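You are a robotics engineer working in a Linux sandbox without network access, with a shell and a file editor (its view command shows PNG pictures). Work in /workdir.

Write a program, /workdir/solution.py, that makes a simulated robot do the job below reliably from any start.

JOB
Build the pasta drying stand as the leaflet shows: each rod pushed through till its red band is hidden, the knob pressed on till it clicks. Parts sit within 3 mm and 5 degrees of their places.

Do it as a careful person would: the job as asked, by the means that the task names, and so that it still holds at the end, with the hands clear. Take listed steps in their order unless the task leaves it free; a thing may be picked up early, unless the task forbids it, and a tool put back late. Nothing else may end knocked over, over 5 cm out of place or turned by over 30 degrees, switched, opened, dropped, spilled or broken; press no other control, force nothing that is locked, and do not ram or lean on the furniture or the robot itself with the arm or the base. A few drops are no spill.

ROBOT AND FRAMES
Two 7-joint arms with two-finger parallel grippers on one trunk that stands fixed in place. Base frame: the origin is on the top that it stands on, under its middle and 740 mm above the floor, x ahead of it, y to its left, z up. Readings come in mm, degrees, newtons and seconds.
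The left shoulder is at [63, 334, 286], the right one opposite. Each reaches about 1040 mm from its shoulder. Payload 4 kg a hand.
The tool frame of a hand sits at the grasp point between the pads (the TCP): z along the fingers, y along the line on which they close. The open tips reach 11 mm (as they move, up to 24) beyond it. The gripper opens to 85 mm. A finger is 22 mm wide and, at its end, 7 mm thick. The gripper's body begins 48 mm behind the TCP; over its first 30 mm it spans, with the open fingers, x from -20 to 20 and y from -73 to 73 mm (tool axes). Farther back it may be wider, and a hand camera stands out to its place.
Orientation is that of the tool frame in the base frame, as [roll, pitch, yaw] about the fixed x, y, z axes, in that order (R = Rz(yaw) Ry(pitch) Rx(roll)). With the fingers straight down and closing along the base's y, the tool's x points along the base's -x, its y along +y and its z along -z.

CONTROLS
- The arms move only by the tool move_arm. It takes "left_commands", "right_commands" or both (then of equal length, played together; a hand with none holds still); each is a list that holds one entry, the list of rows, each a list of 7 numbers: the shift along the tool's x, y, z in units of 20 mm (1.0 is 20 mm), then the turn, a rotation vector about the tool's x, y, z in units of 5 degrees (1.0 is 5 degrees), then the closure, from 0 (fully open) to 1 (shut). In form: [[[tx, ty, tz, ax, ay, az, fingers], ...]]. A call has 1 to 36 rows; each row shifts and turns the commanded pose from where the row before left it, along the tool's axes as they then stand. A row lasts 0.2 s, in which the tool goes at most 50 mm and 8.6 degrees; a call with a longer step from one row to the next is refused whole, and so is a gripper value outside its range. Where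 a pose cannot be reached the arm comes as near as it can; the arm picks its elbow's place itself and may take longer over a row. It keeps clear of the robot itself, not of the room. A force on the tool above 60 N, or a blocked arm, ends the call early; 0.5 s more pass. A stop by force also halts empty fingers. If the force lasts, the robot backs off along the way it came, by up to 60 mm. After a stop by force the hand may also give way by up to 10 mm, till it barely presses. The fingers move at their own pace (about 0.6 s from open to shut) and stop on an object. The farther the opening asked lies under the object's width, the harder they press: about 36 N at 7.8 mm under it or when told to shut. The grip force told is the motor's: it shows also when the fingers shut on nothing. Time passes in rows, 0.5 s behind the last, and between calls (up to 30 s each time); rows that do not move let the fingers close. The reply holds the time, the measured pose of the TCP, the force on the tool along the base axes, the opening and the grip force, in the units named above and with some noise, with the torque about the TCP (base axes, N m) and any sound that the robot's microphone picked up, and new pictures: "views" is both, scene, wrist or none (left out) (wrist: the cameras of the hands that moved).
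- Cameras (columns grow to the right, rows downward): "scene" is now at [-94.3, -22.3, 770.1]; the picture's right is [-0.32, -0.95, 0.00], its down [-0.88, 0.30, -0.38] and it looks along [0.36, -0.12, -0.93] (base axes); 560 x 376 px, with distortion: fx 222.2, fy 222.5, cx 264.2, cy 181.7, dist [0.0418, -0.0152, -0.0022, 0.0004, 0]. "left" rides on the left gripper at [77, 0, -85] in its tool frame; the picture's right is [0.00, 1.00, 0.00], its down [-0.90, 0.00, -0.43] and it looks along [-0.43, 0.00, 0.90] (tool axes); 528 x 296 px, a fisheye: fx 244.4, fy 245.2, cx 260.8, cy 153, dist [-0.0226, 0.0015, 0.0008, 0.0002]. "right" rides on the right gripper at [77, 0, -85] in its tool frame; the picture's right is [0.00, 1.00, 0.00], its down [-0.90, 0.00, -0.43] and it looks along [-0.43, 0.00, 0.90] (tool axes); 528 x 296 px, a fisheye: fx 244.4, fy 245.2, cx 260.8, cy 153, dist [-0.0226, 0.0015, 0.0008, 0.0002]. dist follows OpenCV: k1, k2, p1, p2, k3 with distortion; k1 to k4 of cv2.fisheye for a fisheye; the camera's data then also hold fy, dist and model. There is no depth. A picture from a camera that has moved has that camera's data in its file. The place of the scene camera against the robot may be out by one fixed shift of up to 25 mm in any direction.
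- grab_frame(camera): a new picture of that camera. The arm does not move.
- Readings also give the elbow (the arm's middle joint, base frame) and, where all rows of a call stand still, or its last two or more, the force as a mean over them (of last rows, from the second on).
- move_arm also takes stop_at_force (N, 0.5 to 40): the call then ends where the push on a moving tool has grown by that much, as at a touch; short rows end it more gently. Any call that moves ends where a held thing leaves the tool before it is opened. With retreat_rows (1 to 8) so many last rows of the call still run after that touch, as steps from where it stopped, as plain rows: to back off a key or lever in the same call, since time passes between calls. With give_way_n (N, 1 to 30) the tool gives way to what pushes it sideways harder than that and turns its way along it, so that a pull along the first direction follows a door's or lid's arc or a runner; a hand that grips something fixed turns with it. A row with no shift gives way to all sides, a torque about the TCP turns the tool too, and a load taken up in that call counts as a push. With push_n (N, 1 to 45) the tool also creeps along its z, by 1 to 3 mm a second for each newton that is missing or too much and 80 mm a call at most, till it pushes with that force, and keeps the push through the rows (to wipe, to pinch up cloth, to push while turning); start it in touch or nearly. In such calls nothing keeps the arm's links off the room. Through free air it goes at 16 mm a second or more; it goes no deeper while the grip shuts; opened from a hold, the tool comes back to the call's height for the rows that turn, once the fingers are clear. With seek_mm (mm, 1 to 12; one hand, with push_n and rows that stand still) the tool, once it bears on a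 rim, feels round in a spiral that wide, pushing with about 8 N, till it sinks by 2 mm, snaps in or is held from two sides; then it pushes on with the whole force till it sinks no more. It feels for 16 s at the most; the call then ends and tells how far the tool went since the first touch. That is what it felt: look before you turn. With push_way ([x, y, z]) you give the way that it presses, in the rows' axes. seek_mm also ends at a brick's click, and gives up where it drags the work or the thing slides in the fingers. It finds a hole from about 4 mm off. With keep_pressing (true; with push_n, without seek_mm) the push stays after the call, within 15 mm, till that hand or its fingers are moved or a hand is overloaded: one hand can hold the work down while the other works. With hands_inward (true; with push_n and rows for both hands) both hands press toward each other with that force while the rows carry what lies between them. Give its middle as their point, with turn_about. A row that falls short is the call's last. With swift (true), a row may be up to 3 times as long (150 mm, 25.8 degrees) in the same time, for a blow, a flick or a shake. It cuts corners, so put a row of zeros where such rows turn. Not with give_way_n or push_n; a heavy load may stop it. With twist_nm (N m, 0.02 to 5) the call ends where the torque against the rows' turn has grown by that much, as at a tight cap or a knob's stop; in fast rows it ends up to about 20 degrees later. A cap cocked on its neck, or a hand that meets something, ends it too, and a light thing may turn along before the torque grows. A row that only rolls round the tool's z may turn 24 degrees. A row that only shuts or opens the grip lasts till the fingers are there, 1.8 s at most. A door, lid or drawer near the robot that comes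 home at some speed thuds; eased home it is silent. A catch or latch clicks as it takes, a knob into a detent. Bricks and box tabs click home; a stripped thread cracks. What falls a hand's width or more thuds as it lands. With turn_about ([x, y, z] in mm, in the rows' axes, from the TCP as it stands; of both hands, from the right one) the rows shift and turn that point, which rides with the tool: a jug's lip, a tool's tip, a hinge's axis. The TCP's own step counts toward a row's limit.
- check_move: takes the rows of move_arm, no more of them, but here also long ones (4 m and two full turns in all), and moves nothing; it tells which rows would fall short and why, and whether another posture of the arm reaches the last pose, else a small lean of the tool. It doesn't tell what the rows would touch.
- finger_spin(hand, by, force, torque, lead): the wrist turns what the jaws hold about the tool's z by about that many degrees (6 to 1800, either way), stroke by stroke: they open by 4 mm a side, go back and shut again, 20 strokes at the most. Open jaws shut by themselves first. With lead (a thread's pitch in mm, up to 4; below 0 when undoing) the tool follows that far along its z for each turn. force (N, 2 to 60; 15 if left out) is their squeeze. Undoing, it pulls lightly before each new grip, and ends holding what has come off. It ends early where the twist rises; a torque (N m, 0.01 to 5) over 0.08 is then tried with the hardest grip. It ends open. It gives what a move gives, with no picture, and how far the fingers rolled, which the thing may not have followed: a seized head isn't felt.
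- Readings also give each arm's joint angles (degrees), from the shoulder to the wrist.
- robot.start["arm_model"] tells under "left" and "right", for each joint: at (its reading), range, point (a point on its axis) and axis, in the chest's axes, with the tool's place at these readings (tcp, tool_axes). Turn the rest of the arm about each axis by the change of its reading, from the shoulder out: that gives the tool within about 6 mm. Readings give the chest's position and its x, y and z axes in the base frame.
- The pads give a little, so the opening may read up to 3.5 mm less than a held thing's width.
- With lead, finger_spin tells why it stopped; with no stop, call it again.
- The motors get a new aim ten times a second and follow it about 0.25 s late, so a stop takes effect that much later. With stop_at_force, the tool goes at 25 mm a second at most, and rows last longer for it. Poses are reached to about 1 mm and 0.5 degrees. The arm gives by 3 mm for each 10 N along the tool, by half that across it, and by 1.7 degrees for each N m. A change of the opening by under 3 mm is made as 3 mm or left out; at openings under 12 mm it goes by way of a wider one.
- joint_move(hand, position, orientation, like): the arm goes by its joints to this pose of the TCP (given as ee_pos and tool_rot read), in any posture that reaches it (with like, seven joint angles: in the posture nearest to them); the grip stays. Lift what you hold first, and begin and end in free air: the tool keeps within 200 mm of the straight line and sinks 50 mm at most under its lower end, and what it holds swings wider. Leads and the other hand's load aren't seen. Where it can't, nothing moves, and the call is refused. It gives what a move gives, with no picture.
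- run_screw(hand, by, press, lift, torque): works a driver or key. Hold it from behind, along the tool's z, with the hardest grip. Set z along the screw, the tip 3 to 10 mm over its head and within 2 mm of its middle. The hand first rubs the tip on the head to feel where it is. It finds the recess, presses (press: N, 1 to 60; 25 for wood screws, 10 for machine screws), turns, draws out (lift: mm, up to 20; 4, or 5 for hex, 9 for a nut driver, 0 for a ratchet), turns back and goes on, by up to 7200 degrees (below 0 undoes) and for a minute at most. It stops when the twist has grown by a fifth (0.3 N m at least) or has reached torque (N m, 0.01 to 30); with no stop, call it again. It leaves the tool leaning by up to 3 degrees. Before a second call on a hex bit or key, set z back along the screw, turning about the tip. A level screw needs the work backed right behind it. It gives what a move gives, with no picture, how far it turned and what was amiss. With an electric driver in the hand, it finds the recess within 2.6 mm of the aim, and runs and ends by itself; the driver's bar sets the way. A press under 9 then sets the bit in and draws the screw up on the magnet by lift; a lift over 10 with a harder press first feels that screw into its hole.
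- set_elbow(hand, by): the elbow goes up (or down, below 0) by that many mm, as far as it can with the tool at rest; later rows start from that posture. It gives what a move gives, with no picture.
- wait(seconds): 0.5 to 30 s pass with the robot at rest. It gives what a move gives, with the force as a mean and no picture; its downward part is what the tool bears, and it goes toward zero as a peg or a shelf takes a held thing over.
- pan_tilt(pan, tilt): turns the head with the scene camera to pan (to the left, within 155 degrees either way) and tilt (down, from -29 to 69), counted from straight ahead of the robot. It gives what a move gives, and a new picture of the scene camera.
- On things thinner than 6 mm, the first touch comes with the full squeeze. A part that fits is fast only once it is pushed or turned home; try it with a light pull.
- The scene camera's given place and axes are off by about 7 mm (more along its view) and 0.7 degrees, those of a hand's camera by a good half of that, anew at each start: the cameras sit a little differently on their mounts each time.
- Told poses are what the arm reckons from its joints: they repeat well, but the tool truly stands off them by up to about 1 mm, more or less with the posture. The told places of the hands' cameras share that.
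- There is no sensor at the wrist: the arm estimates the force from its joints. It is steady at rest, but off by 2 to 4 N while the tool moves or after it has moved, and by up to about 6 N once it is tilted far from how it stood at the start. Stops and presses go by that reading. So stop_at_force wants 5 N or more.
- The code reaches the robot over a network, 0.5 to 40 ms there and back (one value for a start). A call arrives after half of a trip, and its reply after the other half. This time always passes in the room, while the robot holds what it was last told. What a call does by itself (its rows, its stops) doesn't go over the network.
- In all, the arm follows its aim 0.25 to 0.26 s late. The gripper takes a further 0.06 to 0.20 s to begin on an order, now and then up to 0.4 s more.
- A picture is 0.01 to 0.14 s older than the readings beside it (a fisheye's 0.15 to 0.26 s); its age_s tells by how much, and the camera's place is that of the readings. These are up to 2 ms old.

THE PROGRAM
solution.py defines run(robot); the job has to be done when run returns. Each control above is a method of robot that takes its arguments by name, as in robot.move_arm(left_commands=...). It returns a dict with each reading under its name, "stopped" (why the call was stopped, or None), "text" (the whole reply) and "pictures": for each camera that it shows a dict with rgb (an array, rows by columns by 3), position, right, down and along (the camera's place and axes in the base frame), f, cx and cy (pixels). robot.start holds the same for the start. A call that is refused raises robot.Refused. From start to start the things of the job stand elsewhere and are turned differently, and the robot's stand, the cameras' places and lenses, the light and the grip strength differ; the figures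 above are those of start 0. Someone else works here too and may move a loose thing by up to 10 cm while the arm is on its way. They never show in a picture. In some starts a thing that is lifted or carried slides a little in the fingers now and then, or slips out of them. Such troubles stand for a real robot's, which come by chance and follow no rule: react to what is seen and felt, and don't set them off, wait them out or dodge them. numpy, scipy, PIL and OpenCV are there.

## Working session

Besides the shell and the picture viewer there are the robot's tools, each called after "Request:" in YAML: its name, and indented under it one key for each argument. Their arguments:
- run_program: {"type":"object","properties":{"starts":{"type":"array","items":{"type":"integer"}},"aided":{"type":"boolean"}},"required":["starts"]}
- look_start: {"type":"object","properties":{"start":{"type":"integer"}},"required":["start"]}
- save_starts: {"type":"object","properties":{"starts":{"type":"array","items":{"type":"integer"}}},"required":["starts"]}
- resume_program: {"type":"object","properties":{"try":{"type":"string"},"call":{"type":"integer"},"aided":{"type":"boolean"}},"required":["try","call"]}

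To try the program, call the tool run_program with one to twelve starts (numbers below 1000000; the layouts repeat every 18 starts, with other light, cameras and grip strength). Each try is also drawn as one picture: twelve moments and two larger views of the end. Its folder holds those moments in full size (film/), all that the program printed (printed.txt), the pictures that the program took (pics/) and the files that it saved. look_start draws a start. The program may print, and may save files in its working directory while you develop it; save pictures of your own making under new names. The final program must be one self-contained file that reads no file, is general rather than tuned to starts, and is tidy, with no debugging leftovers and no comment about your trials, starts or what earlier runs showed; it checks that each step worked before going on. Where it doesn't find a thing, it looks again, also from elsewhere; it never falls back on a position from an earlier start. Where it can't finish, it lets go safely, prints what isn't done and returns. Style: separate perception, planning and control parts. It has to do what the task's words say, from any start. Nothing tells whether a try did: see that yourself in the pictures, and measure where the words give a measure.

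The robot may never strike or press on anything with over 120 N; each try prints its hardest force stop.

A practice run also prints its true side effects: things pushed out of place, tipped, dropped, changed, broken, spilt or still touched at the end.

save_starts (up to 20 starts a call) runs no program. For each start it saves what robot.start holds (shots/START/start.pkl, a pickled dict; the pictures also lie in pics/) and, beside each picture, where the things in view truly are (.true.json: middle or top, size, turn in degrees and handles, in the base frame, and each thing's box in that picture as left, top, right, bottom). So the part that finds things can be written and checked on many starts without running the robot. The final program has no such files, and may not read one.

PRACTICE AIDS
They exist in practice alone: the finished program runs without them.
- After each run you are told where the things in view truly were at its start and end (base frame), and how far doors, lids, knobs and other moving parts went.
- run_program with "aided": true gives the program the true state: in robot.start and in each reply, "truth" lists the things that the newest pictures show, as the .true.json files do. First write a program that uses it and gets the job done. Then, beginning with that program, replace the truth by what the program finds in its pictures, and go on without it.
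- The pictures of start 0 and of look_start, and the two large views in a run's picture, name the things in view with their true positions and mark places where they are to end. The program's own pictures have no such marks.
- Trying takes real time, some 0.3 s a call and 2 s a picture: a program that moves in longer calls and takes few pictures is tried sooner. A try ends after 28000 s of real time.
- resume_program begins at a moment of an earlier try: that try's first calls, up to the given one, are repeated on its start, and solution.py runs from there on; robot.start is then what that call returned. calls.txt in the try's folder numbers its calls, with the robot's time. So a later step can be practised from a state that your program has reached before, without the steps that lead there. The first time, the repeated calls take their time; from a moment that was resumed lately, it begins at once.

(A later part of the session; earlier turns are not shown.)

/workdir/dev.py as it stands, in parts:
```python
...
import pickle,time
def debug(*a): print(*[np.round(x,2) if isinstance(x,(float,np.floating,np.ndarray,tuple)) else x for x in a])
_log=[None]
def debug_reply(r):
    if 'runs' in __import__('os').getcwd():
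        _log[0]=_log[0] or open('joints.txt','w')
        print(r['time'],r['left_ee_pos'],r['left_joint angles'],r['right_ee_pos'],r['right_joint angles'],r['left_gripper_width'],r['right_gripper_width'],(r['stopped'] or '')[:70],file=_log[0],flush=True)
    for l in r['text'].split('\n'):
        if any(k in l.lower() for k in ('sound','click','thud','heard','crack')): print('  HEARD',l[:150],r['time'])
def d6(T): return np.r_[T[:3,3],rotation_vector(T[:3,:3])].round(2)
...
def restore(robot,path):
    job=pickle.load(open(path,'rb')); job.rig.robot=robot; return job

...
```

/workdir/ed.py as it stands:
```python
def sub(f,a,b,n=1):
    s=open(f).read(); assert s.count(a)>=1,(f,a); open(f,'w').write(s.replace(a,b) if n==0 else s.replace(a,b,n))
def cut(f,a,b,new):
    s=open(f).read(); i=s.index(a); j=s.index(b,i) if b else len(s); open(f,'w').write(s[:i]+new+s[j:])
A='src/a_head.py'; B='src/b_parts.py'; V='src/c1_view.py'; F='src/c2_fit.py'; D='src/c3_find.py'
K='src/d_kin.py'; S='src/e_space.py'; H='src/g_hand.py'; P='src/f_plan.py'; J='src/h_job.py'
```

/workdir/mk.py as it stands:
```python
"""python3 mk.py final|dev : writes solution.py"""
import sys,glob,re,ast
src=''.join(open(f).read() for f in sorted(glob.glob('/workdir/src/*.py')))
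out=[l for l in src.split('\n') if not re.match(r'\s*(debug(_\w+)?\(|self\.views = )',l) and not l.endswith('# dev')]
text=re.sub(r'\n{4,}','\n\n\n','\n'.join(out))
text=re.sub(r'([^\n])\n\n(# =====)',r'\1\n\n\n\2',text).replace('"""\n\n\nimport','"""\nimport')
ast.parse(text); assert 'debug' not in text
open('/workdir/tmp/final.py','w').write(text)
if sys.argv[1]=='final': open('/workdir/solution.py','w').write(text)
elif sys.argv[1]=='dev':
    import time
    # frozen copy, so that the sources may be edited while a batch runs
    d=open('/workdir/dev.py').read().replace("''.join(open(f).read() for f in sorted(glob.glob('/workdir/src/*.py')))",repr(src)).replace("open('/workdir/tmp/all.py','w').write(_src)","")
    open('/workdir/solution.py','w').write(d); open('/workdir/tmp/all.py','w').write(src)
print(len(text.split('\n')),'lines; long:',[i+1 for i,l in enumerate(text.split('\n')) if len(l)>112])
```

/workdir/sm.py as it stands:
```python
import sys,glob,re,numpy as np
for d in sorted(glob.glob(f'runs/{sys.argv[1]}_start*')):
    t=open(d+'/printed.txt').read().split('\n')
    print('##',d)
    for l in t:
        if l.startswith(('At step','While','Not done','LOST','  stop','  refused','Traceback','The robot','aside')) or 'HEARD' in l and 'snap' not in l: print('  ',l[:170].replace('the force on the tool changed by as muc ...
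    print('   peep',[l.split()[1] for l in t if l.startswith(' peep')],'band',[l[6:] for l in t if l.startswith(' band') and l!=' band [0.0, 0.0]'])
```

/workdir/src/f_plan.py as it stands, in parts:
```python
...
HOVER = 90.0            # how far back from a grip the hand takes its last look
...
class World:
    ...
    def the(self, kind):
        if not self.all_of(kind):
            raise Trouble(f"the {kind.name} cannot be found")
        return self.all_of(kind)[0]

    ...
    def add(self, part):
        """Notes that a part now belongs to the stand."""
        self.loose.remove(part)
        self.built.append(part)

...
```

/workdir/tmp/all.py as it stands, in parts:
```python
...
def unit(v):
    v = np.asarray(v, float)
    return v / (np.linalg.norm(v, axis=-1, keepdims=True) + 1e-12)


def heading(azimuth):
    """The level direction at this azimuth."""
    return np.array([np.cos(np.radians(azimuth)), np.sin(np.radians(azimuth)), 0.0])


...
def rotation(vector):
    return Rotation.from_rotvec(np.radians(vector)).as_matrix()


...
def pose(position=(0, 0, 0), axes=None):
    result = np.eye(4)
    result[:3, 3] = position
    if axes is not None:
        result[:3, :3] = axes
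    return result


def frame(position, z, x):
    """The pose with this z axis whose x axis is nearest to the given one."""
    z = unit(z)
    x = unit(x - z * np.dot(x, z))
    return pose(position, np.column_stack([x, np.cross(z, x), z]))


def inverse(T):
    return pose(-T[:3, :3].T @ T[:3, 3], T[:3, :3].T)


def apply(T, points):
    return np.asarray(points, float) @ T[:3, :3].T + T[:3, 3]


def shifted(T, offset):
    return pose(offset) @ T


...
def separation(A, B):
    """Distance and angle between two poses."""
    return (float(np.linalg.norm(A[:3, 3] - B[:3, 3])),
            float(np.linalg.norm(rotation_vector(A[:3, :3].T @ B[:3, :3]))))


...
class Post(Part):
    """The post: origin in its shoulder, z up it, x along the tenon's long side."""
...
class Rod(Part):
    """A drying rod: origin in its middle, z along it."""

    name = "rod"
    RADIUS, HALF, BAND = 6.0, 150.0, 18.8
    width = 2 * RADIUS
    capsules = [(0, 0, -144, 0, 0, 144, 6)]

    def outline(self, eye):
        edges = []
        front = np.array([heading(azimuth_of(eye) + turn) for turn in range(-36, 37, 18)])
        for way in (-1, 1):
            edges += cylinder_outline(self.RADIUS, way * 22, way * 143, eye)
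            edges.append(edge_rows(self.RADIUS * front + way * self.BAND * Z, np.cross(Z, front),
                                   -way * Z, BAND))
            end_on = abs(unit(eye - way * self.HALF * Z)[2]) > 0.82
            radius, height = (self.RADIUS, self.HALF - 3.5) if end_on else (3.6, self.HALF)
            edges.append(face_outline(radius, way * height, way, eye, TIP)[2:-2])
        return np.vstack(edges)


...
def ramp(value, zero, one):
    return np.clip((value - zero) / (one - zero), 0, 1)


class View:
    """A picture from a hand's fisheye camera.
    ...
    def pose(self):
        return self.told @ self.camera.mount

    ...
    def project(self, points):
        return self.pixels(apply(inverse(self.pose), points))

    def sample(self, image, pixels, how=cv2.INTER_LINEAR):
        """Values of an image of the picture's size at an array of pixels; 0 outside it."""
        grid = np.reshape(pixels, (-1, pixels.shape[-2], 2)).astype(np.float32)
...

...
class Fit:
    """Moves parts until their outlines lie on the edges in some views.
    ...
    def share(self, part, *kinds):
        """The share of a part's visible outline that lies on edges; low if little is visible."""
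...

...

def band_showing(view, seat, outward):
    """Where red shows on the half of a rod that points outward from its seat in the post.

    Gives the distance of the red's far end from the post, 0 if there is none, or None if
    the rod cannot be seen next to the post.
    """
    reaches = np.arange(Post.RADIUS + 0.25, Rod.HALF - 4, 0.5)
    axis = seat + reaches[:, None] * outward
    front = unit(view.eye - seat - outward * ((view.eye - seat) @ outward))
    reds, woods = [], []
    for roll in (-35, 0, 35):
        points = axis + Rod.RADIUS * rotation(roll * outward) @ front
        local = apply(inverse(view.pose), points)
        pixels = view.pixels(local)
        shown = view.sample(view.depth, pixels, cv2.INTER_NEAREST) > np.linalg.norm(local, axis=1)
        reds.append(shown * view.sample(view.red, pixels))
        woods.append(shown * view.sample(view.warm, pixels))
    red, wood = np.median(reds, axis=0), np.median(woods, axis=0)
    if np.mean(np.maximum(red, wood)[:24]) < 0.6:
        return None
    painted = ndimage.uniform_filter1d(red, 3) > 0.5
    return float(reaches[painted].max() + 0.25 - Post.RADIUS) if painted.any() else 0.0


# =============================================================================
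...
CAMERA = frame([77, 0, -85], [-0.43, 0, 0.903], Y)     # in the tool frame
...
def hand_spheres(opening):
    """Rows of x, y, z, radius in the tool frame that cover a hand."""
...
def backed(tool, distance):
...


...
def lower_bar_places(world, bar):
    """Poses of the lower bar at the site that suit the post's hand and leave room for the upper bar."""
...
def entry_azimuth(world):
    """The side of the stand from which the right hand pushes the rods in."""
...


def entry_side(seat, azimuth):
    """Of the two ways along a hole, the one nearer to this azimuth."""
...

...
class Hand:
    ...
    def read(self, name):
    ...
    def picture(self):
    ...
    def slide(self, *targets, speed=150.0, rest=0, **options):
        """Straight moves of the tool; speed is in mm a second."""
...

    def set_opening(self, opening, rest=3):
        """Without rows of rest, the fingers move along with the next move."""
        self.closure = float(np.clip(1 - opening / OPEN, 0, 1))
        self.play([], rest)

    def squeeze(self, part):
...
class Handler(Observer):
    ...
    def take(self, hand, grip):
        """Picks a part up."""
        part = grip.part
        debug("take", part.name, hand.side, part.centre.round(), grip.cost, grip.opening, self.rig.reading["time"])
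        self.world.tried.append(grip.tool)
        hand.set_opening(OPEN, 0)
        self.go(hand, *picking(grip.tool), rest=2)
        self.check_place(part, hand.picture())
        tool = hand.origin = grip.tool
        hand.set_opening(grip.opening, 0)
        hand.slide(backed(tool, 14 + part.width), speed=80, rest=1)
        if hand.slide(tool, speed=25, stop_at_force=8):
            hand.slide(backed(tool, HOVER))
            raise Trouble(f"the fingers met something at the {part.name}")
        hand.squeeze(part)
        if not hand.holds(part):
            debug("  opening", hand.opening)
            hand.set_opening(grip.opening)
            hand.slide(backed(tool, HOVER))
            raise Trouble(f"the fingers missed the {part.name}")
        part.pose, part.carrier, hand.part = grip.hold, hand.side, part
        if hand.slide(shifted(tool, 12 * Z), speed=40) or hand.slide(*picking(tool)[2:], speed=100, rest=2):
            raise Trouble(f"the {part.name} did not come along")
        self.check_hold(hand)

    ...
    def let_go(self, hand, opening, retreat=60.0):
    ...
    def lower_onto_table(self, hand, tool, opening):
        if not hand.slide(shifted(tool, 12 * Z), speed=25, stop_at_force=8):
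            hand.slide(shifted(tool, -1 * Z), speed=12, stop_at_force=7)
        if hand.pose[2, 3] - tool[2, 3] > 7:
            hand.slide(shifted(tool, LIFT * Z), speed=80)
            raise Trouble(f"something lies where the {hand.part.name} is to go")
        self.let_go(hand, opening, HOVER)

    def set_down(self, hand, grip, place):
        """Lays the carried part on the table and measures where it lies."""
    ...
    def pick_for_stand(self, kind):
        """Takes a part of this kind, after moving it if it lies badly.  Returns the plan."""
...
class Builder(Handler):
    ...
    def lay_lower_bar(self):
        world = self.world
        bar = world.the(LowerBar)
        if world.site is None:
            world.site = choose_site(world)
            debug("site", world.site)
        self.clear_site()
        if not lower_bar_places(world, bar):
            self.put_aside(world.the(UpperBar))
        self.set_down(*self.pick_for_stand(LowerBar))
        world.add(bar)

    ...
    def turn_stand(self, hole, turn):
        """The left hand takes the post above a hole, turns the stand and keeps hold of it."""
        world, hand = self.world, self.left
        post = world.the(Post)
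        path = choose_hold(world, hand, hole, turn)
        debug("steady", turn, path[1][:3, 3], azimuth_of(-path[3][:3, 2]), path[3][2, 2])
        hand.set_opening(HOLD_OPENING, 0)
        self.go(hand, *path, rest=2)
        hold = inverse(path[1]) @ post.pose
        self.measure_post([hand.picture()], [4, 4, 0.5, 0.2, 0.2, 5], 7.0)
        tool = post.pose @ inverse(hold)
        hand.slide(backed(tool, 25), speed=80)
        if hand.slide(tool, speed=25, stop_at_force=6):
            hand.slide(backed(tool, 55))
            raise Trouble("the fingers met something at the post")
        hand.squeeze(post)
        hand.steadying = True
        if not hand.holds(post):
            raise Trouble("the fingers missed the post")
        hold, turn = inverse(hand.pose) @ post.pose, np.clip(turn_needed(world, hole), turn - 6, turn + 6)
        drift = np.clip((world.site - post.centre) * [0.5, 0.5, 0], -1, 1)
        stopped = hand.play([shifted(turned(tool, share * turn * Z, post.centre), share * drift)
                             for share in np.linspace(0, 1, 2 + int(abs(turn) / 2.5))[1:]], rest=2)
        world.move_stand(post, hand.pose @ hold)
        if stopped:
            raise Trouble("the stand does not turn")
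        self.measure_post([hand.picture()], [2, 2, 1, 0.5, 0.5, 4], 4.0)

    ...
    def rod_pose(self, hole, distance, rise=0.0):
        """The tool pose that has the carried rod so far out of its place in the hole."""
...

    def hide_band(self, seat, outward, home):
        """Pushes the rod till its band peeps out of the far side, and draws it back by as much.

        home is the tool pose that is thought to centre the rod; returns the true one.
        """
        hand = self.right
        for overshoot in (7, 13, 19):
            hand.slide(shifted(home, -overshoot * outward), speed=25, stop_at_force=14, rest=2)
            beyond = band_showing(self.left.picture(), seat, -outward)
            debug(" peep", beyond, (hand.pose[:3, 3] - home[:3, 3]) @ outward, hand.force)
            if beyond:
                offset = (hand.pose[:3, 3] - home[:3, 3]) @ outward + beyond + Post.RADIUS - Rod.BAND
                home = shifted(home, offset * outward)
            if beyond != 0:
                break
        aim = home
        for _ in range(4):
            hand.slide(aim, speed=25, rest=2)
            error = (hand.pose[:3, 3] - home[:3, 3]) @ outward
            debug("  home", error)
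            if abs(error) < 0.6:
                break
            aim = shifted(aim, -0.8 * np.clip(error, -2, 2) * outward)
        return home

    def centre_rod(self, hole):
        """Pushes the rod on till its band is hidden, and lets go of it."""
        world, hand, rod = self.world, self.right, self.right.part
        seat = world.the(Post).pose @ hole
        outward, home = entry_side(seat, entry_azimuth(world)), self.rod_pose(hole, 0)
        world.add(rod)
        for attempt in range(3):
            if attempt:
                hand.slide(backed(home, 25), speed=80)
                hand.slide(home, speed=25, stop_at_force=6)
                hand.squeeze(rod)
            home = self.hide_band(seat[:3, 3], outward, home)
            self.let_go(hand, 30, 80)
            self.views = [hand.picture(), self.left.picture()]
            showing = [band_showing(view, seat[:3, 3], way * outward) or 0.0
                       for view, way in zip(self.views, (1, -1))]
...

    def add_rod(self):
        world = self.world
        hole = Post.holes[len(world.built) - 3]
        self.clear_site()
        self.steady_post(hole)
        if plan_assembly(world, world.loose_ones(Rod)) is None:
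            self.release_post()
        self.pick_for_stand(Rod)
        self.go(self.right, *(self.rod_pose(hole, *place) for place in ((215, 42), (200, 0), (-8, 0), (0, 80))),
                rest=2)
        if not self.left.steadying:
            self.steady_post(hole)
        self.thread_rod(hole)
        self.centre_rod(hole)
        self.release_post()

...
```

```bash
cd /workdir && ls runs/025_start112/film; tail -5 runs/025_start112/calls.txt | cut -c1-250; cat mont.py ov.py; cat runs/025_start112/pics/520_left.json | head -c 600
```

```text
00_0s.png
01_48s.png
02_88s.png
03_119s.png
04_150s.png
05_200s.png
06_284s.png
07_353s.png
08_438s.png
09_545s.png
10_751s.png
11_868s.png
512 852.8 s move_arm
513 854.3 s move_arm
514 856.0 s move_arm
515 861.8 s move_arm
516 867.7 s move_arm
import sys,cv2,numpy as np
out,cols,scale=sys.argv[1],int(sys.argv[2]),float(sys.argv[3])
ims=[]
for f in sys.argv[4:]:
    im=cv2.imread(f); im=cv2.resize(im,None,fx=scale,fy=scale,interpolation=cv2.INTER_CUBIC)
    cv2.putText(im,f.split('/')[-1][:-4],(3,14),0,0.5,(0,255,255),1); ims.append(im)
h=max(i.shape[0] for i in ims); w=max(i.shape[1] for i in ims)
ims=[np.pad(i,((0,h-i.shape[0]),(0,w-i.shape[1]),(0,0))) for i in ims]
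while len(ims)%cols: ims.append(np.zeros_like(ims[0]))
cv2.imwrite(out,np.vstack([np.hstack(ims[i:i+cols]) for i in range(0,len(ims),cols)]))
exec(open('/workdir/dev.py').read())
def overlay(fit,out,scale=3,crop=None,cols=2):
    ims=[]
    for vi,v in enumerate(fit.views):
        im=cv2.resize(np.uint8(v.rgb[...,::-1]*(0.55+0.45*v.clear[...,None])),None,fx=scale,fy=scale,interpolation=cv2.INTER_CUBIC)
        for m in fit.matches:
            if m.view is not v or not len(m.points): continue
            p=copy.copy(m.part)
            L=fit.base_in_camera(v,m.part)@m.part.pose
            px=v.pixels(apply(L,m.points)); miss=((px-m.edges)*m.normals).sum(1)+fit.change[fit.slots[v]][6]
            for q,f,e in zip(px,m.found,miss):
                c=(0,255,0) if f and abs(e)<0.5 else (0,255,255) if f and abs(e)<0.9 else (0,0,255) if f else (255,0,255)
                cv2.circle(im,tuple(np.int32(((q+0.5)*scale-0.5)*16)),20,c,-1,cv2.LINE_AA,4)
        if crop is not None:
            c=crop[vi] if isinstance(crop,list) else crop
            im=im[c[1]*scale:c[3]*scale,c[0]*scale:c[2]*scale]
        ims.append(im)
    h=max(i.shape[0] for i in ims); w=max(i.shape[1] for i in ims)
    ims=[np.pad(i,((0,h-i.shape[0]),(0,w-i.shape[1]),(0,0))) for i in ims]
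    cols=min(cols,len(ims))
    while len(ims)%cols: ims.append(np.zeros_like(ims[0]))
    cv2.imwrite(out,np.vstack([np.hstack(ims[i:i+cols]) for i in range(0,len(ims),cols)]))
def d6(T): return np.r_[T[:3,3],rotation_vector(T[:3,:3])].round(2)
def refresh(views):
    for v in views: v.table,v.wood,v.warm,v.brown,v.red=v.materials()
    return views
{"position": [155.4, -44.3, 332.4], "right": [0.2171, 0.9761, -0.0016], "down": [0.2444, -0.0527, 0.9682], "along": [0.9451, -0.2106, -0.2499], "f": 244.4, "cx": 260.8, "cy": 153.0, "fy": 245.2, "dist": [-0.0226, 0.0015, 0.0008, 0.0002], "model": "fisheye", "age_s": 0.183}
```

```bash
cd /workdir && cat > pk.py <<'EOF'
import sys,glob,json,numpy as np
# lists the peep pictures of a run: a lone left picture followed by a right+left pair
d=sys.argv[1]; f=sorted(glob.glob(d+'/pics/*.png')); s=''.join(x.split('_')[-1][0] for x in f)
import re
print(' '.join(f[m.start()+2] for m in re.finditer('(?<=lll)rll(?=l{0,2}rl)',s)))
EOF
python3 pk.py runs/025_start112; python3 mont.py tmp/m.png 3 1 $(python3 pk.py runs/025_start112)
```

```text
runs/025_start112/pics/214_left.png runs/025_start112/pics/255_left.png runs/025_start112/pics/293_left.png runs/025_start112/pics/330_left.png runs/025_start112/pics/369_left.png runs/025_start112/pics/409_left.png runs/025_start112/pics/447_left.png runs/025_start112/pics/485_left.png runs/025_start112/pics/523_left.png
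```

View /workdir/tmp/m.png

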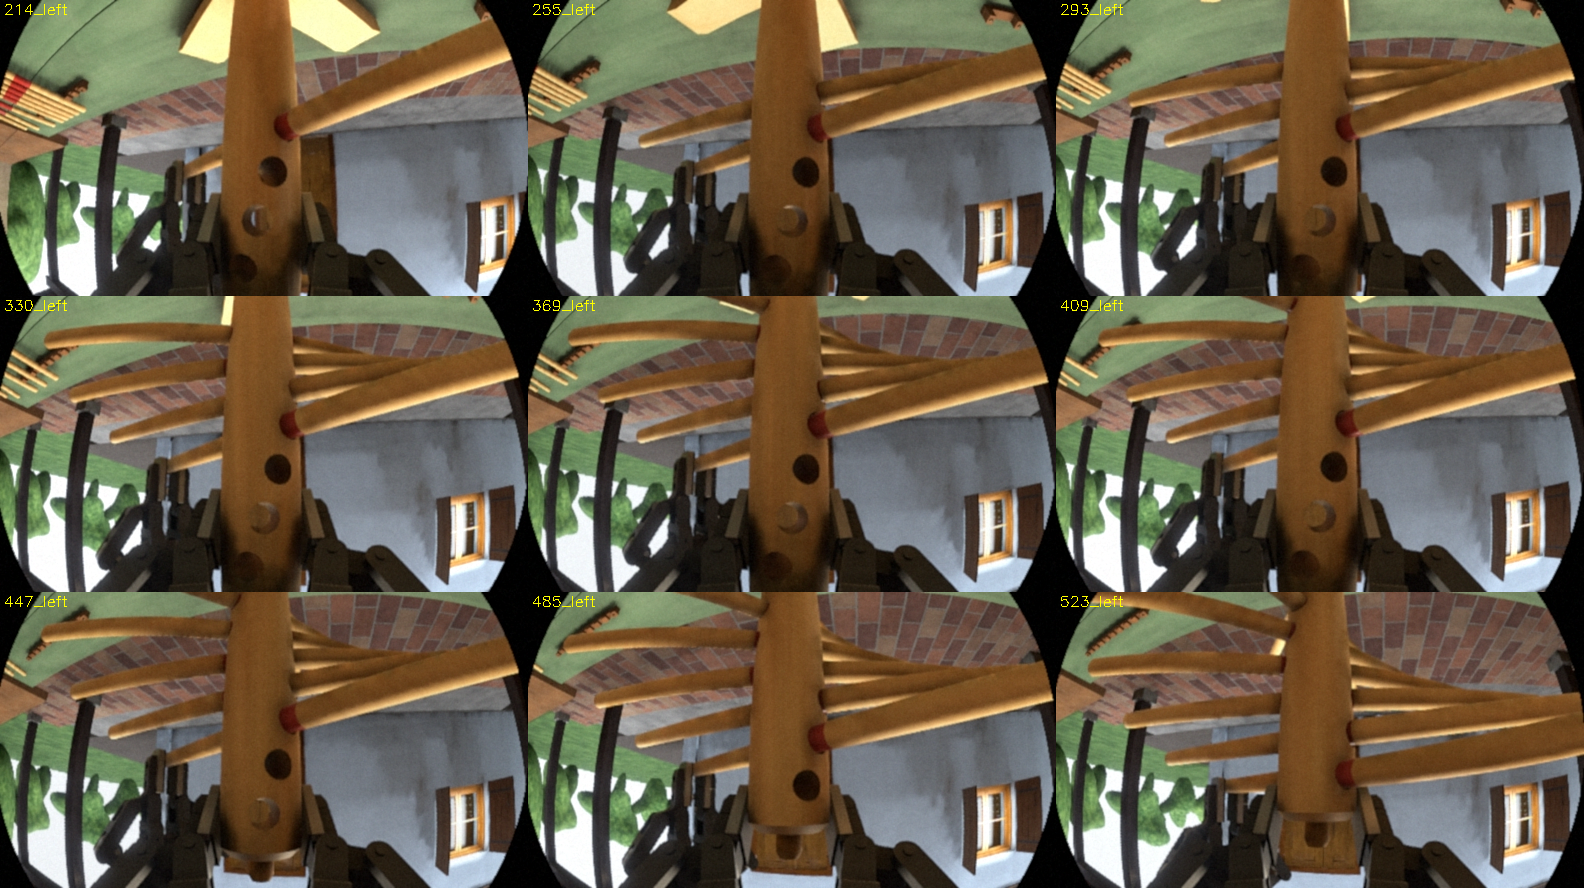

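```bash
cd /workdir && cat > t12.py <<'EOF'
exec(open('dev.py').read())
import json,re,glob,os
def load(f,cam,opening=37):
    p=json.load(open(f[:-4]+'.json')); p['rgb']=cv2.imread(f)[...,::-1]
    told=frame(p['position'],p['along'],np.array(p['right'])); tool=told@inverse(CAMERA)
    h=hand_spheres(opening); h=h[h[:,2]>-95]
    return View(p,cam,{'left':tool},np.column_stack([apply(tool,h[:,:3]),h[:,3]])),tool
out=[]
for d in sorted(glob.glob('runs/025_start*')):
    job=restore(None,d+'/step12.pkl'); w=job.world; cam=job.left.camera
    f=sorted(glob.glob(d+'/pics/*.png')); s=''.join(x.split('_')[-1][0] for x in f)
    i=0
    for m in re.finditer('(?<=lll)rll(?=l{0,2}rl)',s):
        v,tool=load(f[m.start()+2],cam)
        c=apply(tool,6*Z)
        if abs(tool[2,2]+0.68)>0.1: continue
        after=m.start()+3+s[m.start()+3:].index('rl')+1
        v2,_=load(f[after],cam)
        best=None
        for dy in (0,-5,5):
            post=Post(frame([*c[:2],30],Z,heading(entry_azimuth(w)-20*i+dy))); post.filled=i+1
            fit=Fit({post:[4,4,0.3,.2,.2,1 if i>7 else 5]},[v],7.)
            if best is None or fit.share(post)>best[0]: best=fit.share(post),post
        post=best[1]; seat=post.pose@Post.holes[i]; o=-entry_side(seat,entry_azimuth(w))
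        for x in (v,v2):
            x.rgb=np.float32(x.rgb)
        out.append((d,i,v,v2,seat[:3,3],o)); i+=1
    print(d,i)
pickle.dump(out,open('tmp/peeps.pkl','wb'))
EOF
python3 t12.py; cat > t13.py <<'EOF'
exec(open('dev.py').read())
import matplotlib; matplotlib.use('Agg'); import matplotlib.pyplot as plt
D=pickle.load(open('tmp/peeps.pkl','rb')); names=sorted({d[0] for d in D})
fig,ax=plt.subplots(3,4,figsize=(15,8))
for d,i,v,v2,seat,o in D:
  for k,view in enumerate((v,v2)):
    r=np.arange(8,45,.25); front=unit(view.eye-seat-o*((view.eye-seat)@o))
    c=view.sample(view.rgb,view.project(seat+6*front+r[:,None]*o))
    a=ax.flat[2*names.index(d)+k]; a.plot(r,c[:,1]/(c[:,0]+1)); a.set_title(d[-3:]); a.set_ylim(0,1); a.grid(True)
plt.tight_layout(); plt.savefig('tmp/m.png',dpi=80)
EOF
python3 t13.py
```

```text
Traceback (most recent call last):
  File "/workdir/t12.py", line 24, in <module>
    post=best[1]; seat=post.pose@Post.holes[i]; o=-entry_side(seat,entry_azimuth(w))
                                 ~~~~~~~~~~^^^
IndexError: list index out of range
Traceback (most recent call last):
  File "/workdir/t13.py", line 2, in <module>
    import matplotlib; matplotlib.use('Agg'); import matplotlib.pyplot as plt
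    ^^^^^^^^^^^^^^^^^
ModuleNotFoundError: No module named 'matplotlib'
```

View /workdir/tmp/m.png

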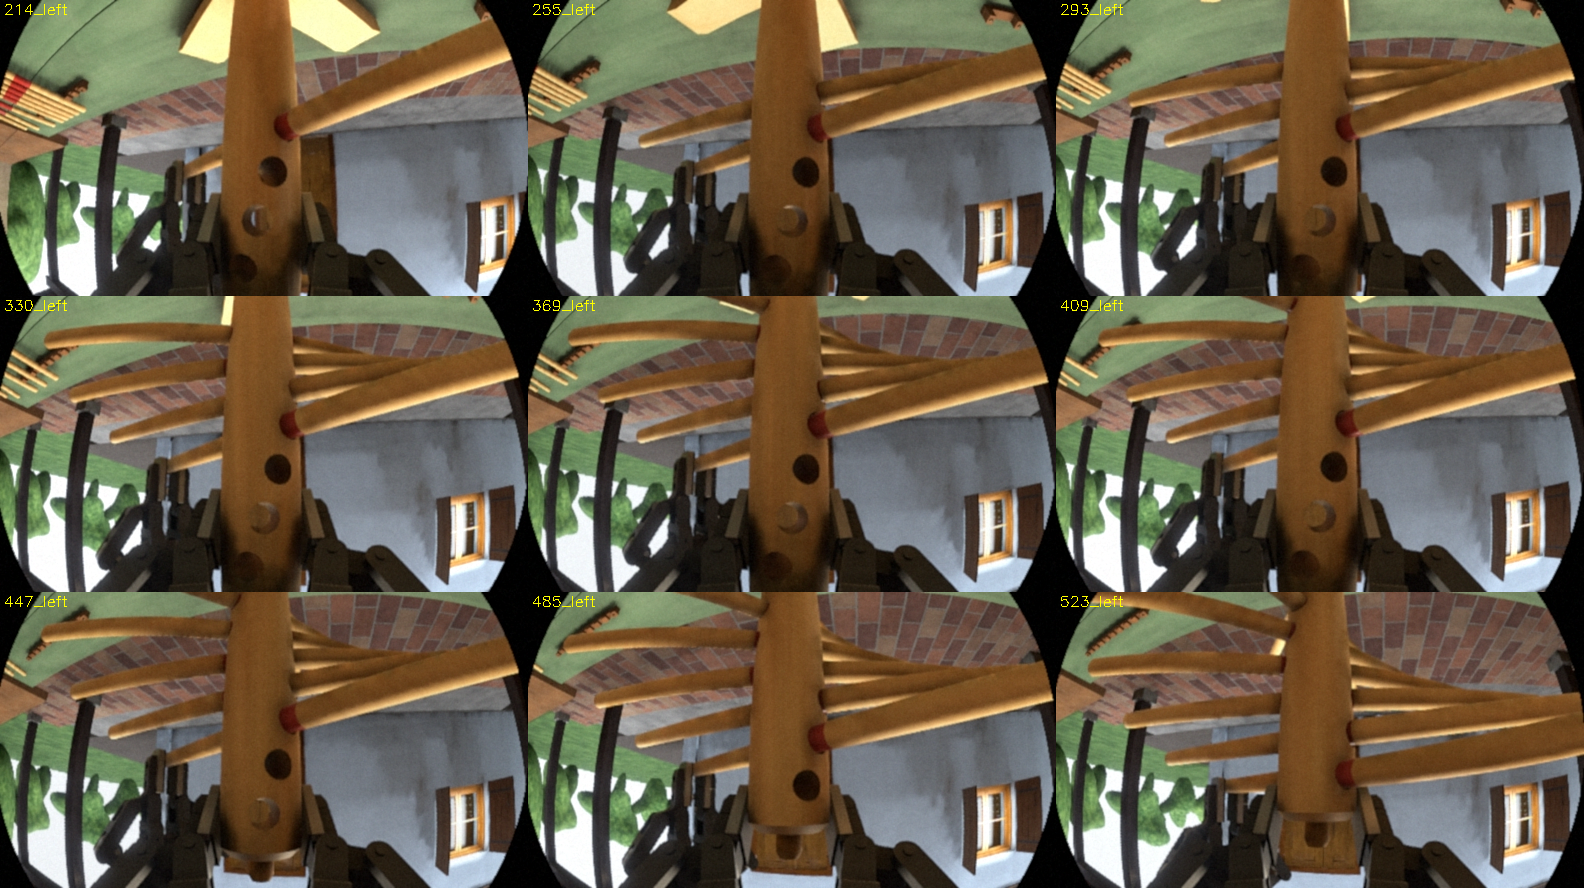

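```bash
cd /workdir && rm tmp/m.png && python3 - <<'EOF'
s=open('t12.py').read()
s=s.replace("        if abs(tool[2,2]+0.68)>0.1: continue\n","        if abs(tool[2,2]+0.68)>0.1 or 'rl' not in s[m.start()+3:m.start()+8]: continue\n        i=8 if c[2]>330 else int(round((c[2]-196.3)/20+0.2))\n        if out and out[-1][:2]==(d,i): out.pop()\n")
open('t12.py','w').write(s)
EOF
python3 t12.py; cat > t13.py <<'EOF'
exec(open('dev.py').read())
D=pickle.load(open('tmp/peeps.pkl','rb')); names=sorted({d[0] for d in D})
ims=[np.full((220,300,3),255,np.uint8) for _ in range(12)]
for d,i,v,v2,seat,o in D:
  for k,view in enumerate((v,v2)):
    r=np.arange(8,38,.25); front=unit(view.eye-seat-o*((view.eye-seat)@o))
    c=view.sample(view.rgb,view.project(seat+6*front+r[:,None]*o))
    a=ims[2*names.index(d)+k]; cv2.polylines(a,[np.int32(np.c_[(r-8)*10,219-220*c[:,1]/(c[:,0]+1)])],False,(28*i,100,255-28*i),1,cv2.LINE_AA); cv2.putText(a,d[-3:],(3,214),0,.5,0); cv2.line(a,(100,0),(100,220),(0,0,0)); cv2.rectangle(a,(0,0),(299,219),(0,0,0))
cv2.imwrite('tmp/m.png',np.vstack([np.hstack(ims[i:i+4]) for i in (0,4,8)]))
EOF
python3 t13.py
```

```text
runs/025_start109 9
runs/025_start112 9
runs/025_start117 9
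runs/025_start118 9
runs/025_start120 9
runs/025_start122 9
```

View /workdir/tmp/m.png

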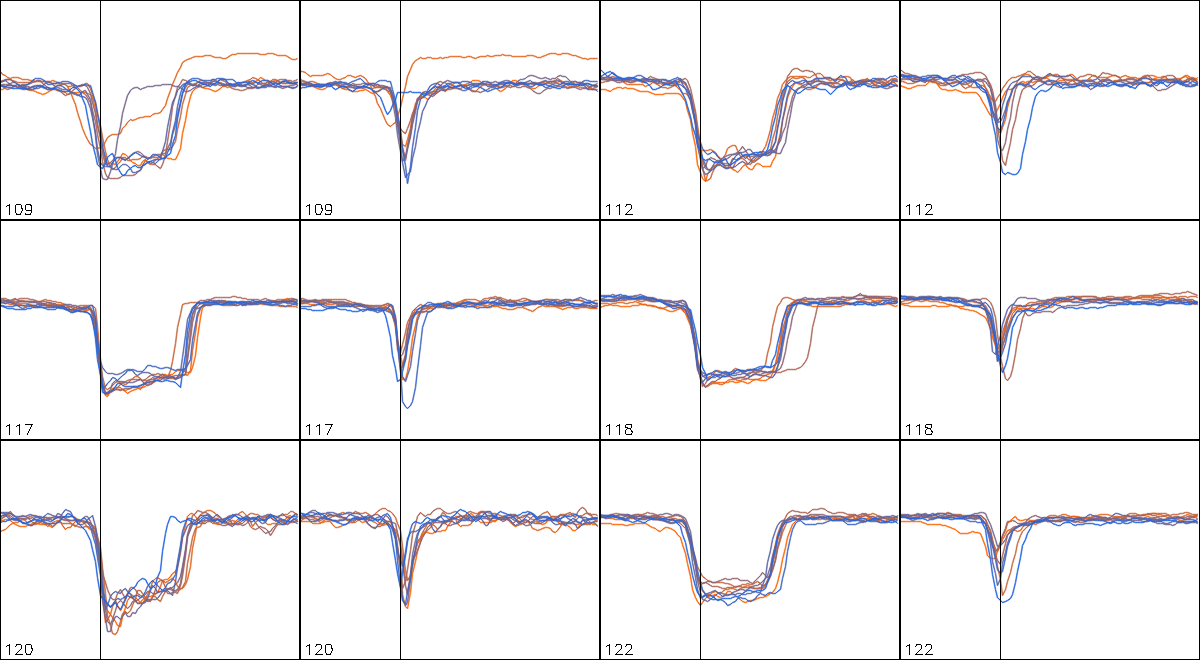

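```bash
cd /workdir && cat > tmp/e1.py <<'EOF'
from ed import *
cut(F,"def band_showing(",None,'''def band_showing(view, seat, outward):
    """How long the red is on the half of a rod that points outward from its seat, or None if unseen.

    The post is round, so a sliver of about Rod.SLIVER shows from the side when the rod is centred.
    """
    step = 0.25
    reaches = np.arange(12, 75, step)
    front = unit(view.eye - seat - outward * ((view.eye - seat) @ outward))
    lengths = []
    for roll in (-24, -12, 0, 12, 24):
        surface = Rod.RADIUS * rotation(roll * outward) @ front
        local = apply(inverse(view.pose), seat + surface + reaches[:, None] * outward)
        pixels = view.pixels(local)
        shown = view.sample(view.depth, pixels, cv2.INTER_NEAREST) > np.linalg.norm(local, axis=1)
        red, green, _ = view.sample(view.rgb, pixels).T
        yellowness = green / (red + 1)
        wood = np.percentile(yellowness, 65)
        if shown[reaches < 40].all() and 0.4 < wood < 1.02 and np.median(red) > 25:
            paint = ramp(yellowness, 0.93 * wood, 0.55 * wood) * shown
            patches, _ = ndimage.label(paint > 0)
            amounts = np.bincount(patches, paint)[patches[reaches < 24]]
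            lengths.append(step * amounts.max())
    return float(np.median(lengths)) if len(lengths) > 2 else None
''')
sub(B,"    RADIUS, HALF, BAND = 6.0, 150.0, 18.8\n","    RADIUS, HALF, BAND, SLIVER = 6.0, 150.0, 18.8, 1.1\n")
EOF
PYTHONPATH=. python3 tmp/e1.py; cat > t13.py <<'EOF'
exec(open('dev.py').read())
D=pickle.load(open('tmp/peeps.pkl','rb')); names=sorted({d[0] for d in D})
for n in names:
    L=open(n+'/printed.txt').read().split('\n')
    pk=[(l.split()[1],float(l.split()[2])) for l in L if l.startswith(' peep')]
    print(n); print('  old ',pk)
    for k in (2,3): print('  new ',np.array([band_showing(d[k],d[4],d[5]) or -1 for d in D if d[0]==n]))
EOF
python3 t13.py
```

```text
runs/025_start109
  old  [('7.0', -7.92), ('6.5', -7.7), ('7.0', -7.58), ('0.0', -6.72), ('None', -12.73), ('None', -6.85), ('0.0', -7.53), ('6.5', -13.63), ('5.5', -7.01), ('6.5', -6.82), ('None', -7.48)]
  new  [9.01 9.27 8.13 7.68 7.96 2.87 7.94 7.73 8.98]
  new  [1.7  2.91 1.83 1.13 1.45 2.03 2.52 1.76 0.37]
runs/025_start112
  old  [('7.0', -7.79), ('6.5', -7.3), ('7.0', -7.05), ('7.0', -7.69), ('7.5', -7.75), ('8.5', -8.15), ('7.5', -8.12), ('7.0', -7.3), ('5.0', -7.2)]
  new  [9.21 7.93 8.16 8.5  9.3  9.5  8.94 8.47 8.44]
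  new  [0.74 0.94 0.2  1.98 1.11 0.64 0.7  1.11 3.81]
runs/025_start117
  old  [('8.0', -8.52), ('7.5', -8.31), ('6.5', -6.68), ('7.0', -8.0), ('7.5', -8.15), ('8.0', -8.68), ('7.0', -8.24), ('7.5', -7.49), ('7.0', -7.87)]
  new  [10.1   9.72  7.78  9.28  9.38  9.07  8.94  9.45  9.22]
  new  [1.67 0.94 0.73 1.07 0.93 1.05 1.77 2.24 2.11]
runs/025_start118
  old  [('7.0', -7.28), ('None', -7.72), ('6.5', -6.4), ('10.0', -8.25), ('9.0', -8.19), ('7.5', -7.95), ('7.5', -6.81), ('8.5', -7.65), ('None', -6.68)]
  new  [ 8.83  8.82  7.76 11.7   9.53  9.08  8.93  8.94  8.11]
  new  [1.3  1.12 0.7  2.01 1.17 1.11 0.83 0.91 1.74]
runs/025_start120
  old  [('7.0', -7.34), ('8.0', -7.92), ('7.5', -8.2), ('7.5', -7.68), ('None', -7.65), ('None', -7.69), ('None', -6.91), ('6.5', -6.63), ('5.5', -6.64)]
  new  [8.08 9.19 9.01 8.52 8.55 8.62 7.99 8.05 6.95]
  new  [2.27 1.21 1.81 1.17 1.28 1.47 0.5  1.79 1.33]
runs/025_start122
  old  [('8.0', -7.99), ('7.0', -7.12), ('7.0', -7.36), ('7.0', -7.15), ('7.5', -7.13), ('7.5', -6.71), ('6.5', -6.44), ('8.0', -8.0), ('6.5', -7.03)]
  new  [9.84 8.   8.46 8.2  7.76 7.88 7.69 9.24 8.52]
  new  [1.03 0.62 2.04 0.66 0.38 0.25 1.42 0.8  3.07]
```

```bash
cd /workdir && sed -n 12p runs/025_start112/printed.txt | cut -c1-500; grep -n "^found" runs/025_start112/printed.txt | cut -c1-130; ls runs/025_start112/pics/*.png | sed -n 1,32p | xargs -n1 basename | tr '\n' ' '; grep -n "^found" runs/025_start122/printed.txt | cut -c1-520;  grep -n "^found" runs/025_start109/printed.txt | cut -c1-420
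```

```text
found [('lower', 180, -236, 15, 0.89), ('upper', 195, 30, 15, 0.71), ('post', 218, 162, 27, 0.9), ('rod', 225, -511, 16, 0.97), ('rod', 226, -482, 19, 0.97), ('rod', 225, -424, 18, 0.97), ('rod', 225, -540, 16, 0.96), ('rod', 224, -761, 9, 0.95), ('rod', 226, -657, 18, 0.93), ('rod', 226, -568, 16, 0.93), ('rod', 192, -808, 7, 0.92), ('rod', 226, -597, 17, 0.91), ('knob', 7, -170, 17, 0.97)]
1:found [('lower', 180, -236, 15, 0.86), ('upper', 195, 30, 15, 0.74), ('post', 218, 162, 26, 0.89), ('rod', 226, -482, 19, 0.97),
12:found [('lower', 180, -236, 15, 0.89), ('upper', 195, 30, 15, 0.71), ('post', 218, 162, 27, 0.9), ('rod', 225, -511, 16, 0.97),
32:found [('lower', 282, -91, 15, 0.86), ('upper', 195, 30, 15, 0.77), ('post', 218, 162, 26, 0.88), ('rod', 226, -482, 19, 0.97),
000_left.png 000_right.png 000_scene.png 002_left.png 005_left.png 007_left.png 010_right.png 012_right.png 015_right.png 018_right.png 025_right.png 028_right.png 034_right.png 037_left.png 039_left.png 042_left.png 045_right.png 047_right.png 050_right.png 053_left.png 060_left.png 066_left.png 072_left.png 078_right.png 084_left.png 086_left.png 091_left.png 093_right.png 098_right.png 100_right.png 105_left.png 112_left.png 1:found [('lower', 182, -242, 15, 0.88), ('upper', 274, 92, 15, 0.81), ('post', 219, 162, 26, 0.89), ('rod', 225, -455, 19, 0.97), ('rod', 225, -426, 18, 0.97), ('rod', 224, -542, 16, 0.95), ('rod', 225, -513, 19, 0.95), ('rod', 109, -763, 9, 0.91), ('rod', 339, -194, 7, 0.91), ('rod', 224, -570, 17, 0.8), ('rod', 224, -629, 17, 0.79), ('rod', 225, -599, 17, 0.74), ('knob', 97, -41, 17, 0.91)]
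12:found [('lower', 182, -242, 15, 0.93), ('upper', 273, 91, 15, 0.77), ('post', 219, 162, 26, 0.87), ('rod', 225, -542, 16, 0.97), ('rod', 226, -513, 19, 0.97), ('rod', 225, -426, 18, 0.97), ('rod', 226, -455, 19, 0.96), ('rod', 331, -259, 8, 0.92), ('rod', 109, -763, 9, 0.91), ('rod', 225, -599, 17, 0.88), ('rod', 225, -570, 17, 0.87), ('rod', 225, -628, 17, 0.84), ('knob', 97, -41, 17, 0.91)]
1:found [('lower', 313, 63, 15, 0.85), ('upper', 144, 491, 15, 0.85), ('post', 270, 413, 25, 0.91), ('rod', 316, -486, 5, 0.97), ('rod', 276, -347, 16, 0.96), ('rod', 276, -377, 15, 0.95), ('rod', 276, -232, 16, 0.95), ('rod', 276, -261, 16, 0.95), ('rod', 153, -96, 7, 0.92), ('rod', 404, 18, 8, 0.9), ('rod', 276, -291, 16, 0.9), ('rod', 275, -407, 16, 0.89), ('knob', 233, 152, 17, 0.97)]
76:found [('rod', 204, -522, 5, 0.97), ('rod', 316, -486, 6, 0.97), ('rod', 275, -377, 16, 0.96), ('rod', 275, -347, 15, 0.96), ('rod', 275, -291, 16, 0.93), ('rod', 275, -407, 15, 0.93), ('rod', 276, -254, 19, 0.9), ('rod', 280, -232, 16, 0.83), ('knob', 287, 255, 17, 0.97)]
85:found [('rod', 204, -522, 5, 0.97), ('rod', 316, -486, 6, 0.97), ('rod', 275, -348, 16, 0.96), ('rod', 276, -377, 16, 0.95), ('rod', 276, -407, 16, 0.93), ('rod', 276, -291, 16, 0.93), ('rod', 276, -254, 19, 0.9), ('rod', 281, -232, 17, 0.83), ('knob', 287, 255, 17, 0.97)]
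211:found [('rod', 257, -519, 7, 0.71), ('rod', 203, -522, 6, 0.7), ('knob', 287, 255, 17, 0.97)]
259:found [('knob', 288, 255, 17, 0.97)]
```

```bash
cd /workdir && python3 mont.py tmp/m.png 2 1.2 runs/025_start112/pics/0{34,78}_right.png; sed -n 32,40p runs/025_start112/printed.txt | cut -c1-150; awk '$1>150 && $1<158' runs/025_start112/joints.txt | cut -c1-220
```

```text
found [('lower', 282, -91, 15, 0.86), ('upper', 195, 30, 15, 0.77), ('post', 218, 162, 26, 0.88), ('rod', 226, -482, 19, 0.97), ('rod', 225, -511, 16,
take lower foot bar left [282. -91.  15.] 0.0 74 190.9
  swing left [ 27.  26. -34. 105.  14.  50. -53.] None
  swing left [ 48.  35. -26. 102.  20.  48. -65.] None
check lower foot bar [-2.17 -0.27 -0.  ] 87/88 28/28
 hold [0.06 0.22 1.92 0.35 0.37 0.15] 55/59 15/28 50.1
  swing left [ 53.  38. -16.  99.  13.  46.  14.] None
  swing left [57. 39. -6. 94.  6. 48. 93.] None
  swing left [ 59.  40.  -0.  91.   1.  49. 141.] None
151.0 [468.4, 494.9, 239.8] [-21.9, 21.4, 0.4, 92.7, -0.1, 65.9, 0.5] [152.2, 17.5, 89.1] [88.7, 27.0, 18.4, 121.0, -14.8, 34.0, -43.6] 74.4 66.4 
154.4 [468.4, 494.9, 239.8] [-21.9, 21.4, 0.4, 92.7, -0.1, 65.9, 0.5] [151.6, 18.1, 31.4] [84.8, 35.0, 13.2, 123.3, -19.0, 23.5, -40.0] 74.4 66.4 stopped in row 13 (right hand): the force on the tool changed by as mu
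155.5 [468.4, 494.9, 239.7] [-21.9, 21.4, 0.4, 92.7, -0.1, 65.9, 0.5] [153.4, 16.2, 115.4] [89.5, 23.4, 19.4, 119.7, -12.3, 38.5, -45.6] 74.4 66.4 
```

View /workdir/tmp/m.png

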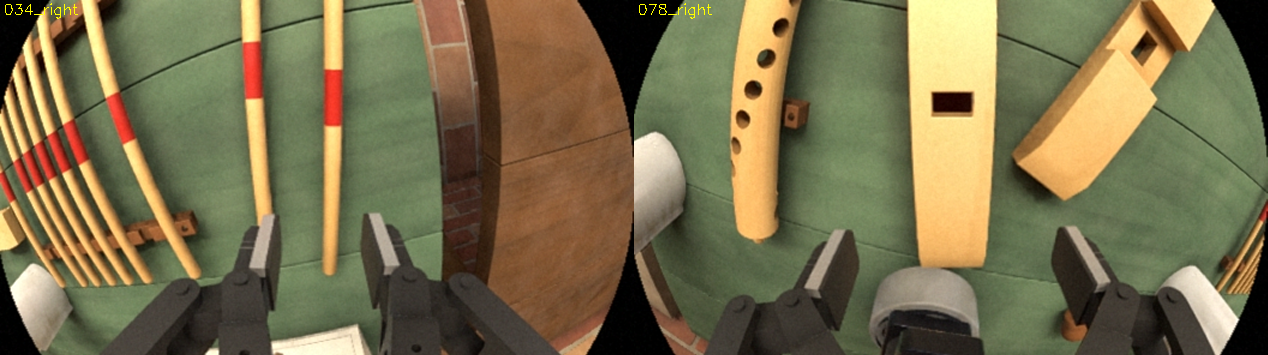

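```bash
cd /workdir && cat > tmp/e1.py <<'EOF'
from ed import *
sub(H,'''    def set_opening(self''','''    def feel_to(self, target, force, speed=25.0, rest=0):
        """Slides to the target unless something is in the way.  Returns whether it got there.

        The force is only estimated, so a touch counts when it is felt twice.
        """
        for _ in range(2):
            if not self.slide(target, speed=speed, rest=rest, stop_at_force=force):
                return True
        return separation(self.pose, target)[0] < 1.5

    def settle_at(self, target, way):
        """Slides to the target, and makes up for what the arm falls short along this direction."""
        aim = target
        for _ in range(4):
            self.slide(aim, speed=25, rest=2)
            error = (self.pose[:3, 3] - target[:3, 3]) @ way
            debug("  settle", error)
            if abs(error) < 0.45:
                return
            aim = shifted(aim, -0.8 * np.clip(error, -2, 2) * way)

    def set_opening(self''')
sub(J,"        if hand.slide(tool, speed=25, stop_at_force=8):\n            hand.slide(backed(tool, HOVER))","        if not hand.feel_to(tool, 7):\n            hand.slide(backed(tool, HOVER))")
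sub(J,"        if hand.slide(tool, speed=25, stop_at_force=6):\n            hand.slide(backed(tool, 55))","        if not hand.feel_to(tool, 6):\n            hand.slide(backed(tool, 55))")
sub(J,"        if not hand.slide(shifted(tool, 12 * Z), speed=25, stop_at_force=8):","        if hand.feel_to(shifted(tool, 6 * Z), 7):")
sub(J,'''        self.set_down(*self.pick_for_stand(LowerBar))
''','''        if not any(far < 12 and turn < 6 for far, turn in
                   (separation(bar.pose, place) for place in lower_bar_places(world, bar))):
            self.set_down(*self.pick_for_stand(LowerBar))
''')
cut(J,"    def hide_band(","    def add_rod(",'''    def hide_band(self, seat, outward, home):
        """Pushes the rod till its band peeps out of the far side, and draws it back by as much.

        home is the tool pose that is thought to centre the rod; returns the true one.
        """
        hand = self.right
        for _ in range(3):
            for overshoot in (6, 13, 20):
                hand.feel_to(shifted(home, -overshoot * outward), 12, rest=2)
                red = band_showing(self.left.picture(), seat, -outward)
                debug(" peep", red, (hand.pose[:3, 3] - home[:3, 3]) @ outward, hand.force)
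                if red is None or red > 3:
                    break
            if red and red > 3:
                home = shifted(home, ((hand.pose[:3, 3] - home[:3, 3]) @ outward + red - Rod.SLIVER) * outward)
            hand.settle_at(home, outward)
            red = band_showing(self.left.picture(), seat, -outward)
            debug(" sliver", red)
            if red is None or 0.35 < red < 2.1:
                break
        return home

    def centre_rod(self, hole):
        """Pushes the rod on till its band is hidden, and lets go of it."""
        world, hand, rod = self.world, self.right, self.right.part
        seat = world.the(Post).pose @ hole
        outward, home = entry_side(seat, entry_azimuth(world)), self.rod_pose(hole, 0)
        world.add(rod)
        for attempt in range(3):
            if attempt:
                hand.slide(backed(home, 25), speed=80)
                hand.feel_to(home, 6)
                hand.squeeze(rod)
            home = self.hide_band(seat[:3, 3], outward, home)
            self.let_go(hand, 30, 80)
            red = band_showing(self.left.picture(), seat[:3, 3], -outward)
            debug(" band", red)
            if red is None or red < 2.7:
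                return
        self.faults.append(f"the band of rod {len(world.built) - 3} still shows")

''')
EOF
PYTHONPATH=. python3 tmp/e1.py; grep -n "truth" shots/3/start.pkl | head -1; python3 - <<'EOF'
import pickle; s=pickle.load(open('/workdir/shots/3/start.pkl','rb')); print(s.keys())
EOF
```

```text
dict_keys(['stopped', 'text', 'time', 'left_ee_pos', 'left_tool_rot', 'left_ft_force', 'left_torque', 'left_gripper_width', 'left_gripper_force', 'left_joint angles', 'left_elbow', 'right_ee_pos', 'right_tool_rot', 'right_ft_force', 'right_torque', 'right_gripper_width', 'right_gripper_force', 'right_joint angles', 'right_elbow', 'chest position', 'chest axes', 'head pan, tilt', 'pictures', 'arm_model'])
```

```bash
cd /workdir && python3 - <<'EOF'
s=open('dev.py').read()
s=s.replace("    for l in r['text'].split('\\n'):","""        if r.get('truth'):
            t=r['truth']; t=t['things'] if isinstance(t,dict) else t
            with open('truth.txt','a') as f: print(__import__('json').dumps([r['time'],[[x['name'],x.get('centre'),x.get('yaw'),x.get('tilt')] for x in t]]),file=f)
    for l in r['text'].split('\\n'):""")
s=s.replace("def debug(*a): print(*[np.round(x,2) if isinstance(x,(float,np.floating,np.ndarray,tuple)) else x for x in a])",
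"""_out=[None]
import builtins
def print(*a,**k):
    if 'file' in k or 'runs' not in __import__('os').getcwd(): return builtins.print(*a,**k)
    _out[0]=_out[0] or open('log.txt','w'); builtins.print(*a,file=_out[0],flush=True)
    if str(a[0]).startswith(('At step','While','Not done','The ','LOST','INJECT')): builtins.print(*a)
def debug(*a): print(*[np.round(x,2) if isinstance(x,(float,np.floating,np.ndarray,tuple)) else x for x in a])""")
open('dev.py','w').write(s)
s=open('sm.py').read().replace("printed.txt","log.txt").replace("print('   peep'","print('   sliver',' '.join(l.split()[1] for l in t if l.startswith(' sliver')),'| band',' '.join(l.split()[1] for l in t if l.startswith(' band')))\n    if 0: print('   peep'").replace("l[:170].replace(","l.replace(").replace("'F'))","'F')[:150])")
open('sm.py','w').write(s)
EOF
python3 mk.py dev; OMP_NUM_THREADS=1 python3 -u fake.py 0 | tail -3
```

```text
2559 lines; long: [1457, 1639, 1878, 2162, 2318]
  HEARD heard: snap 623.9
The stand is built.
  time 644 calls 302 pics 152 swings 11 cpu 25
```

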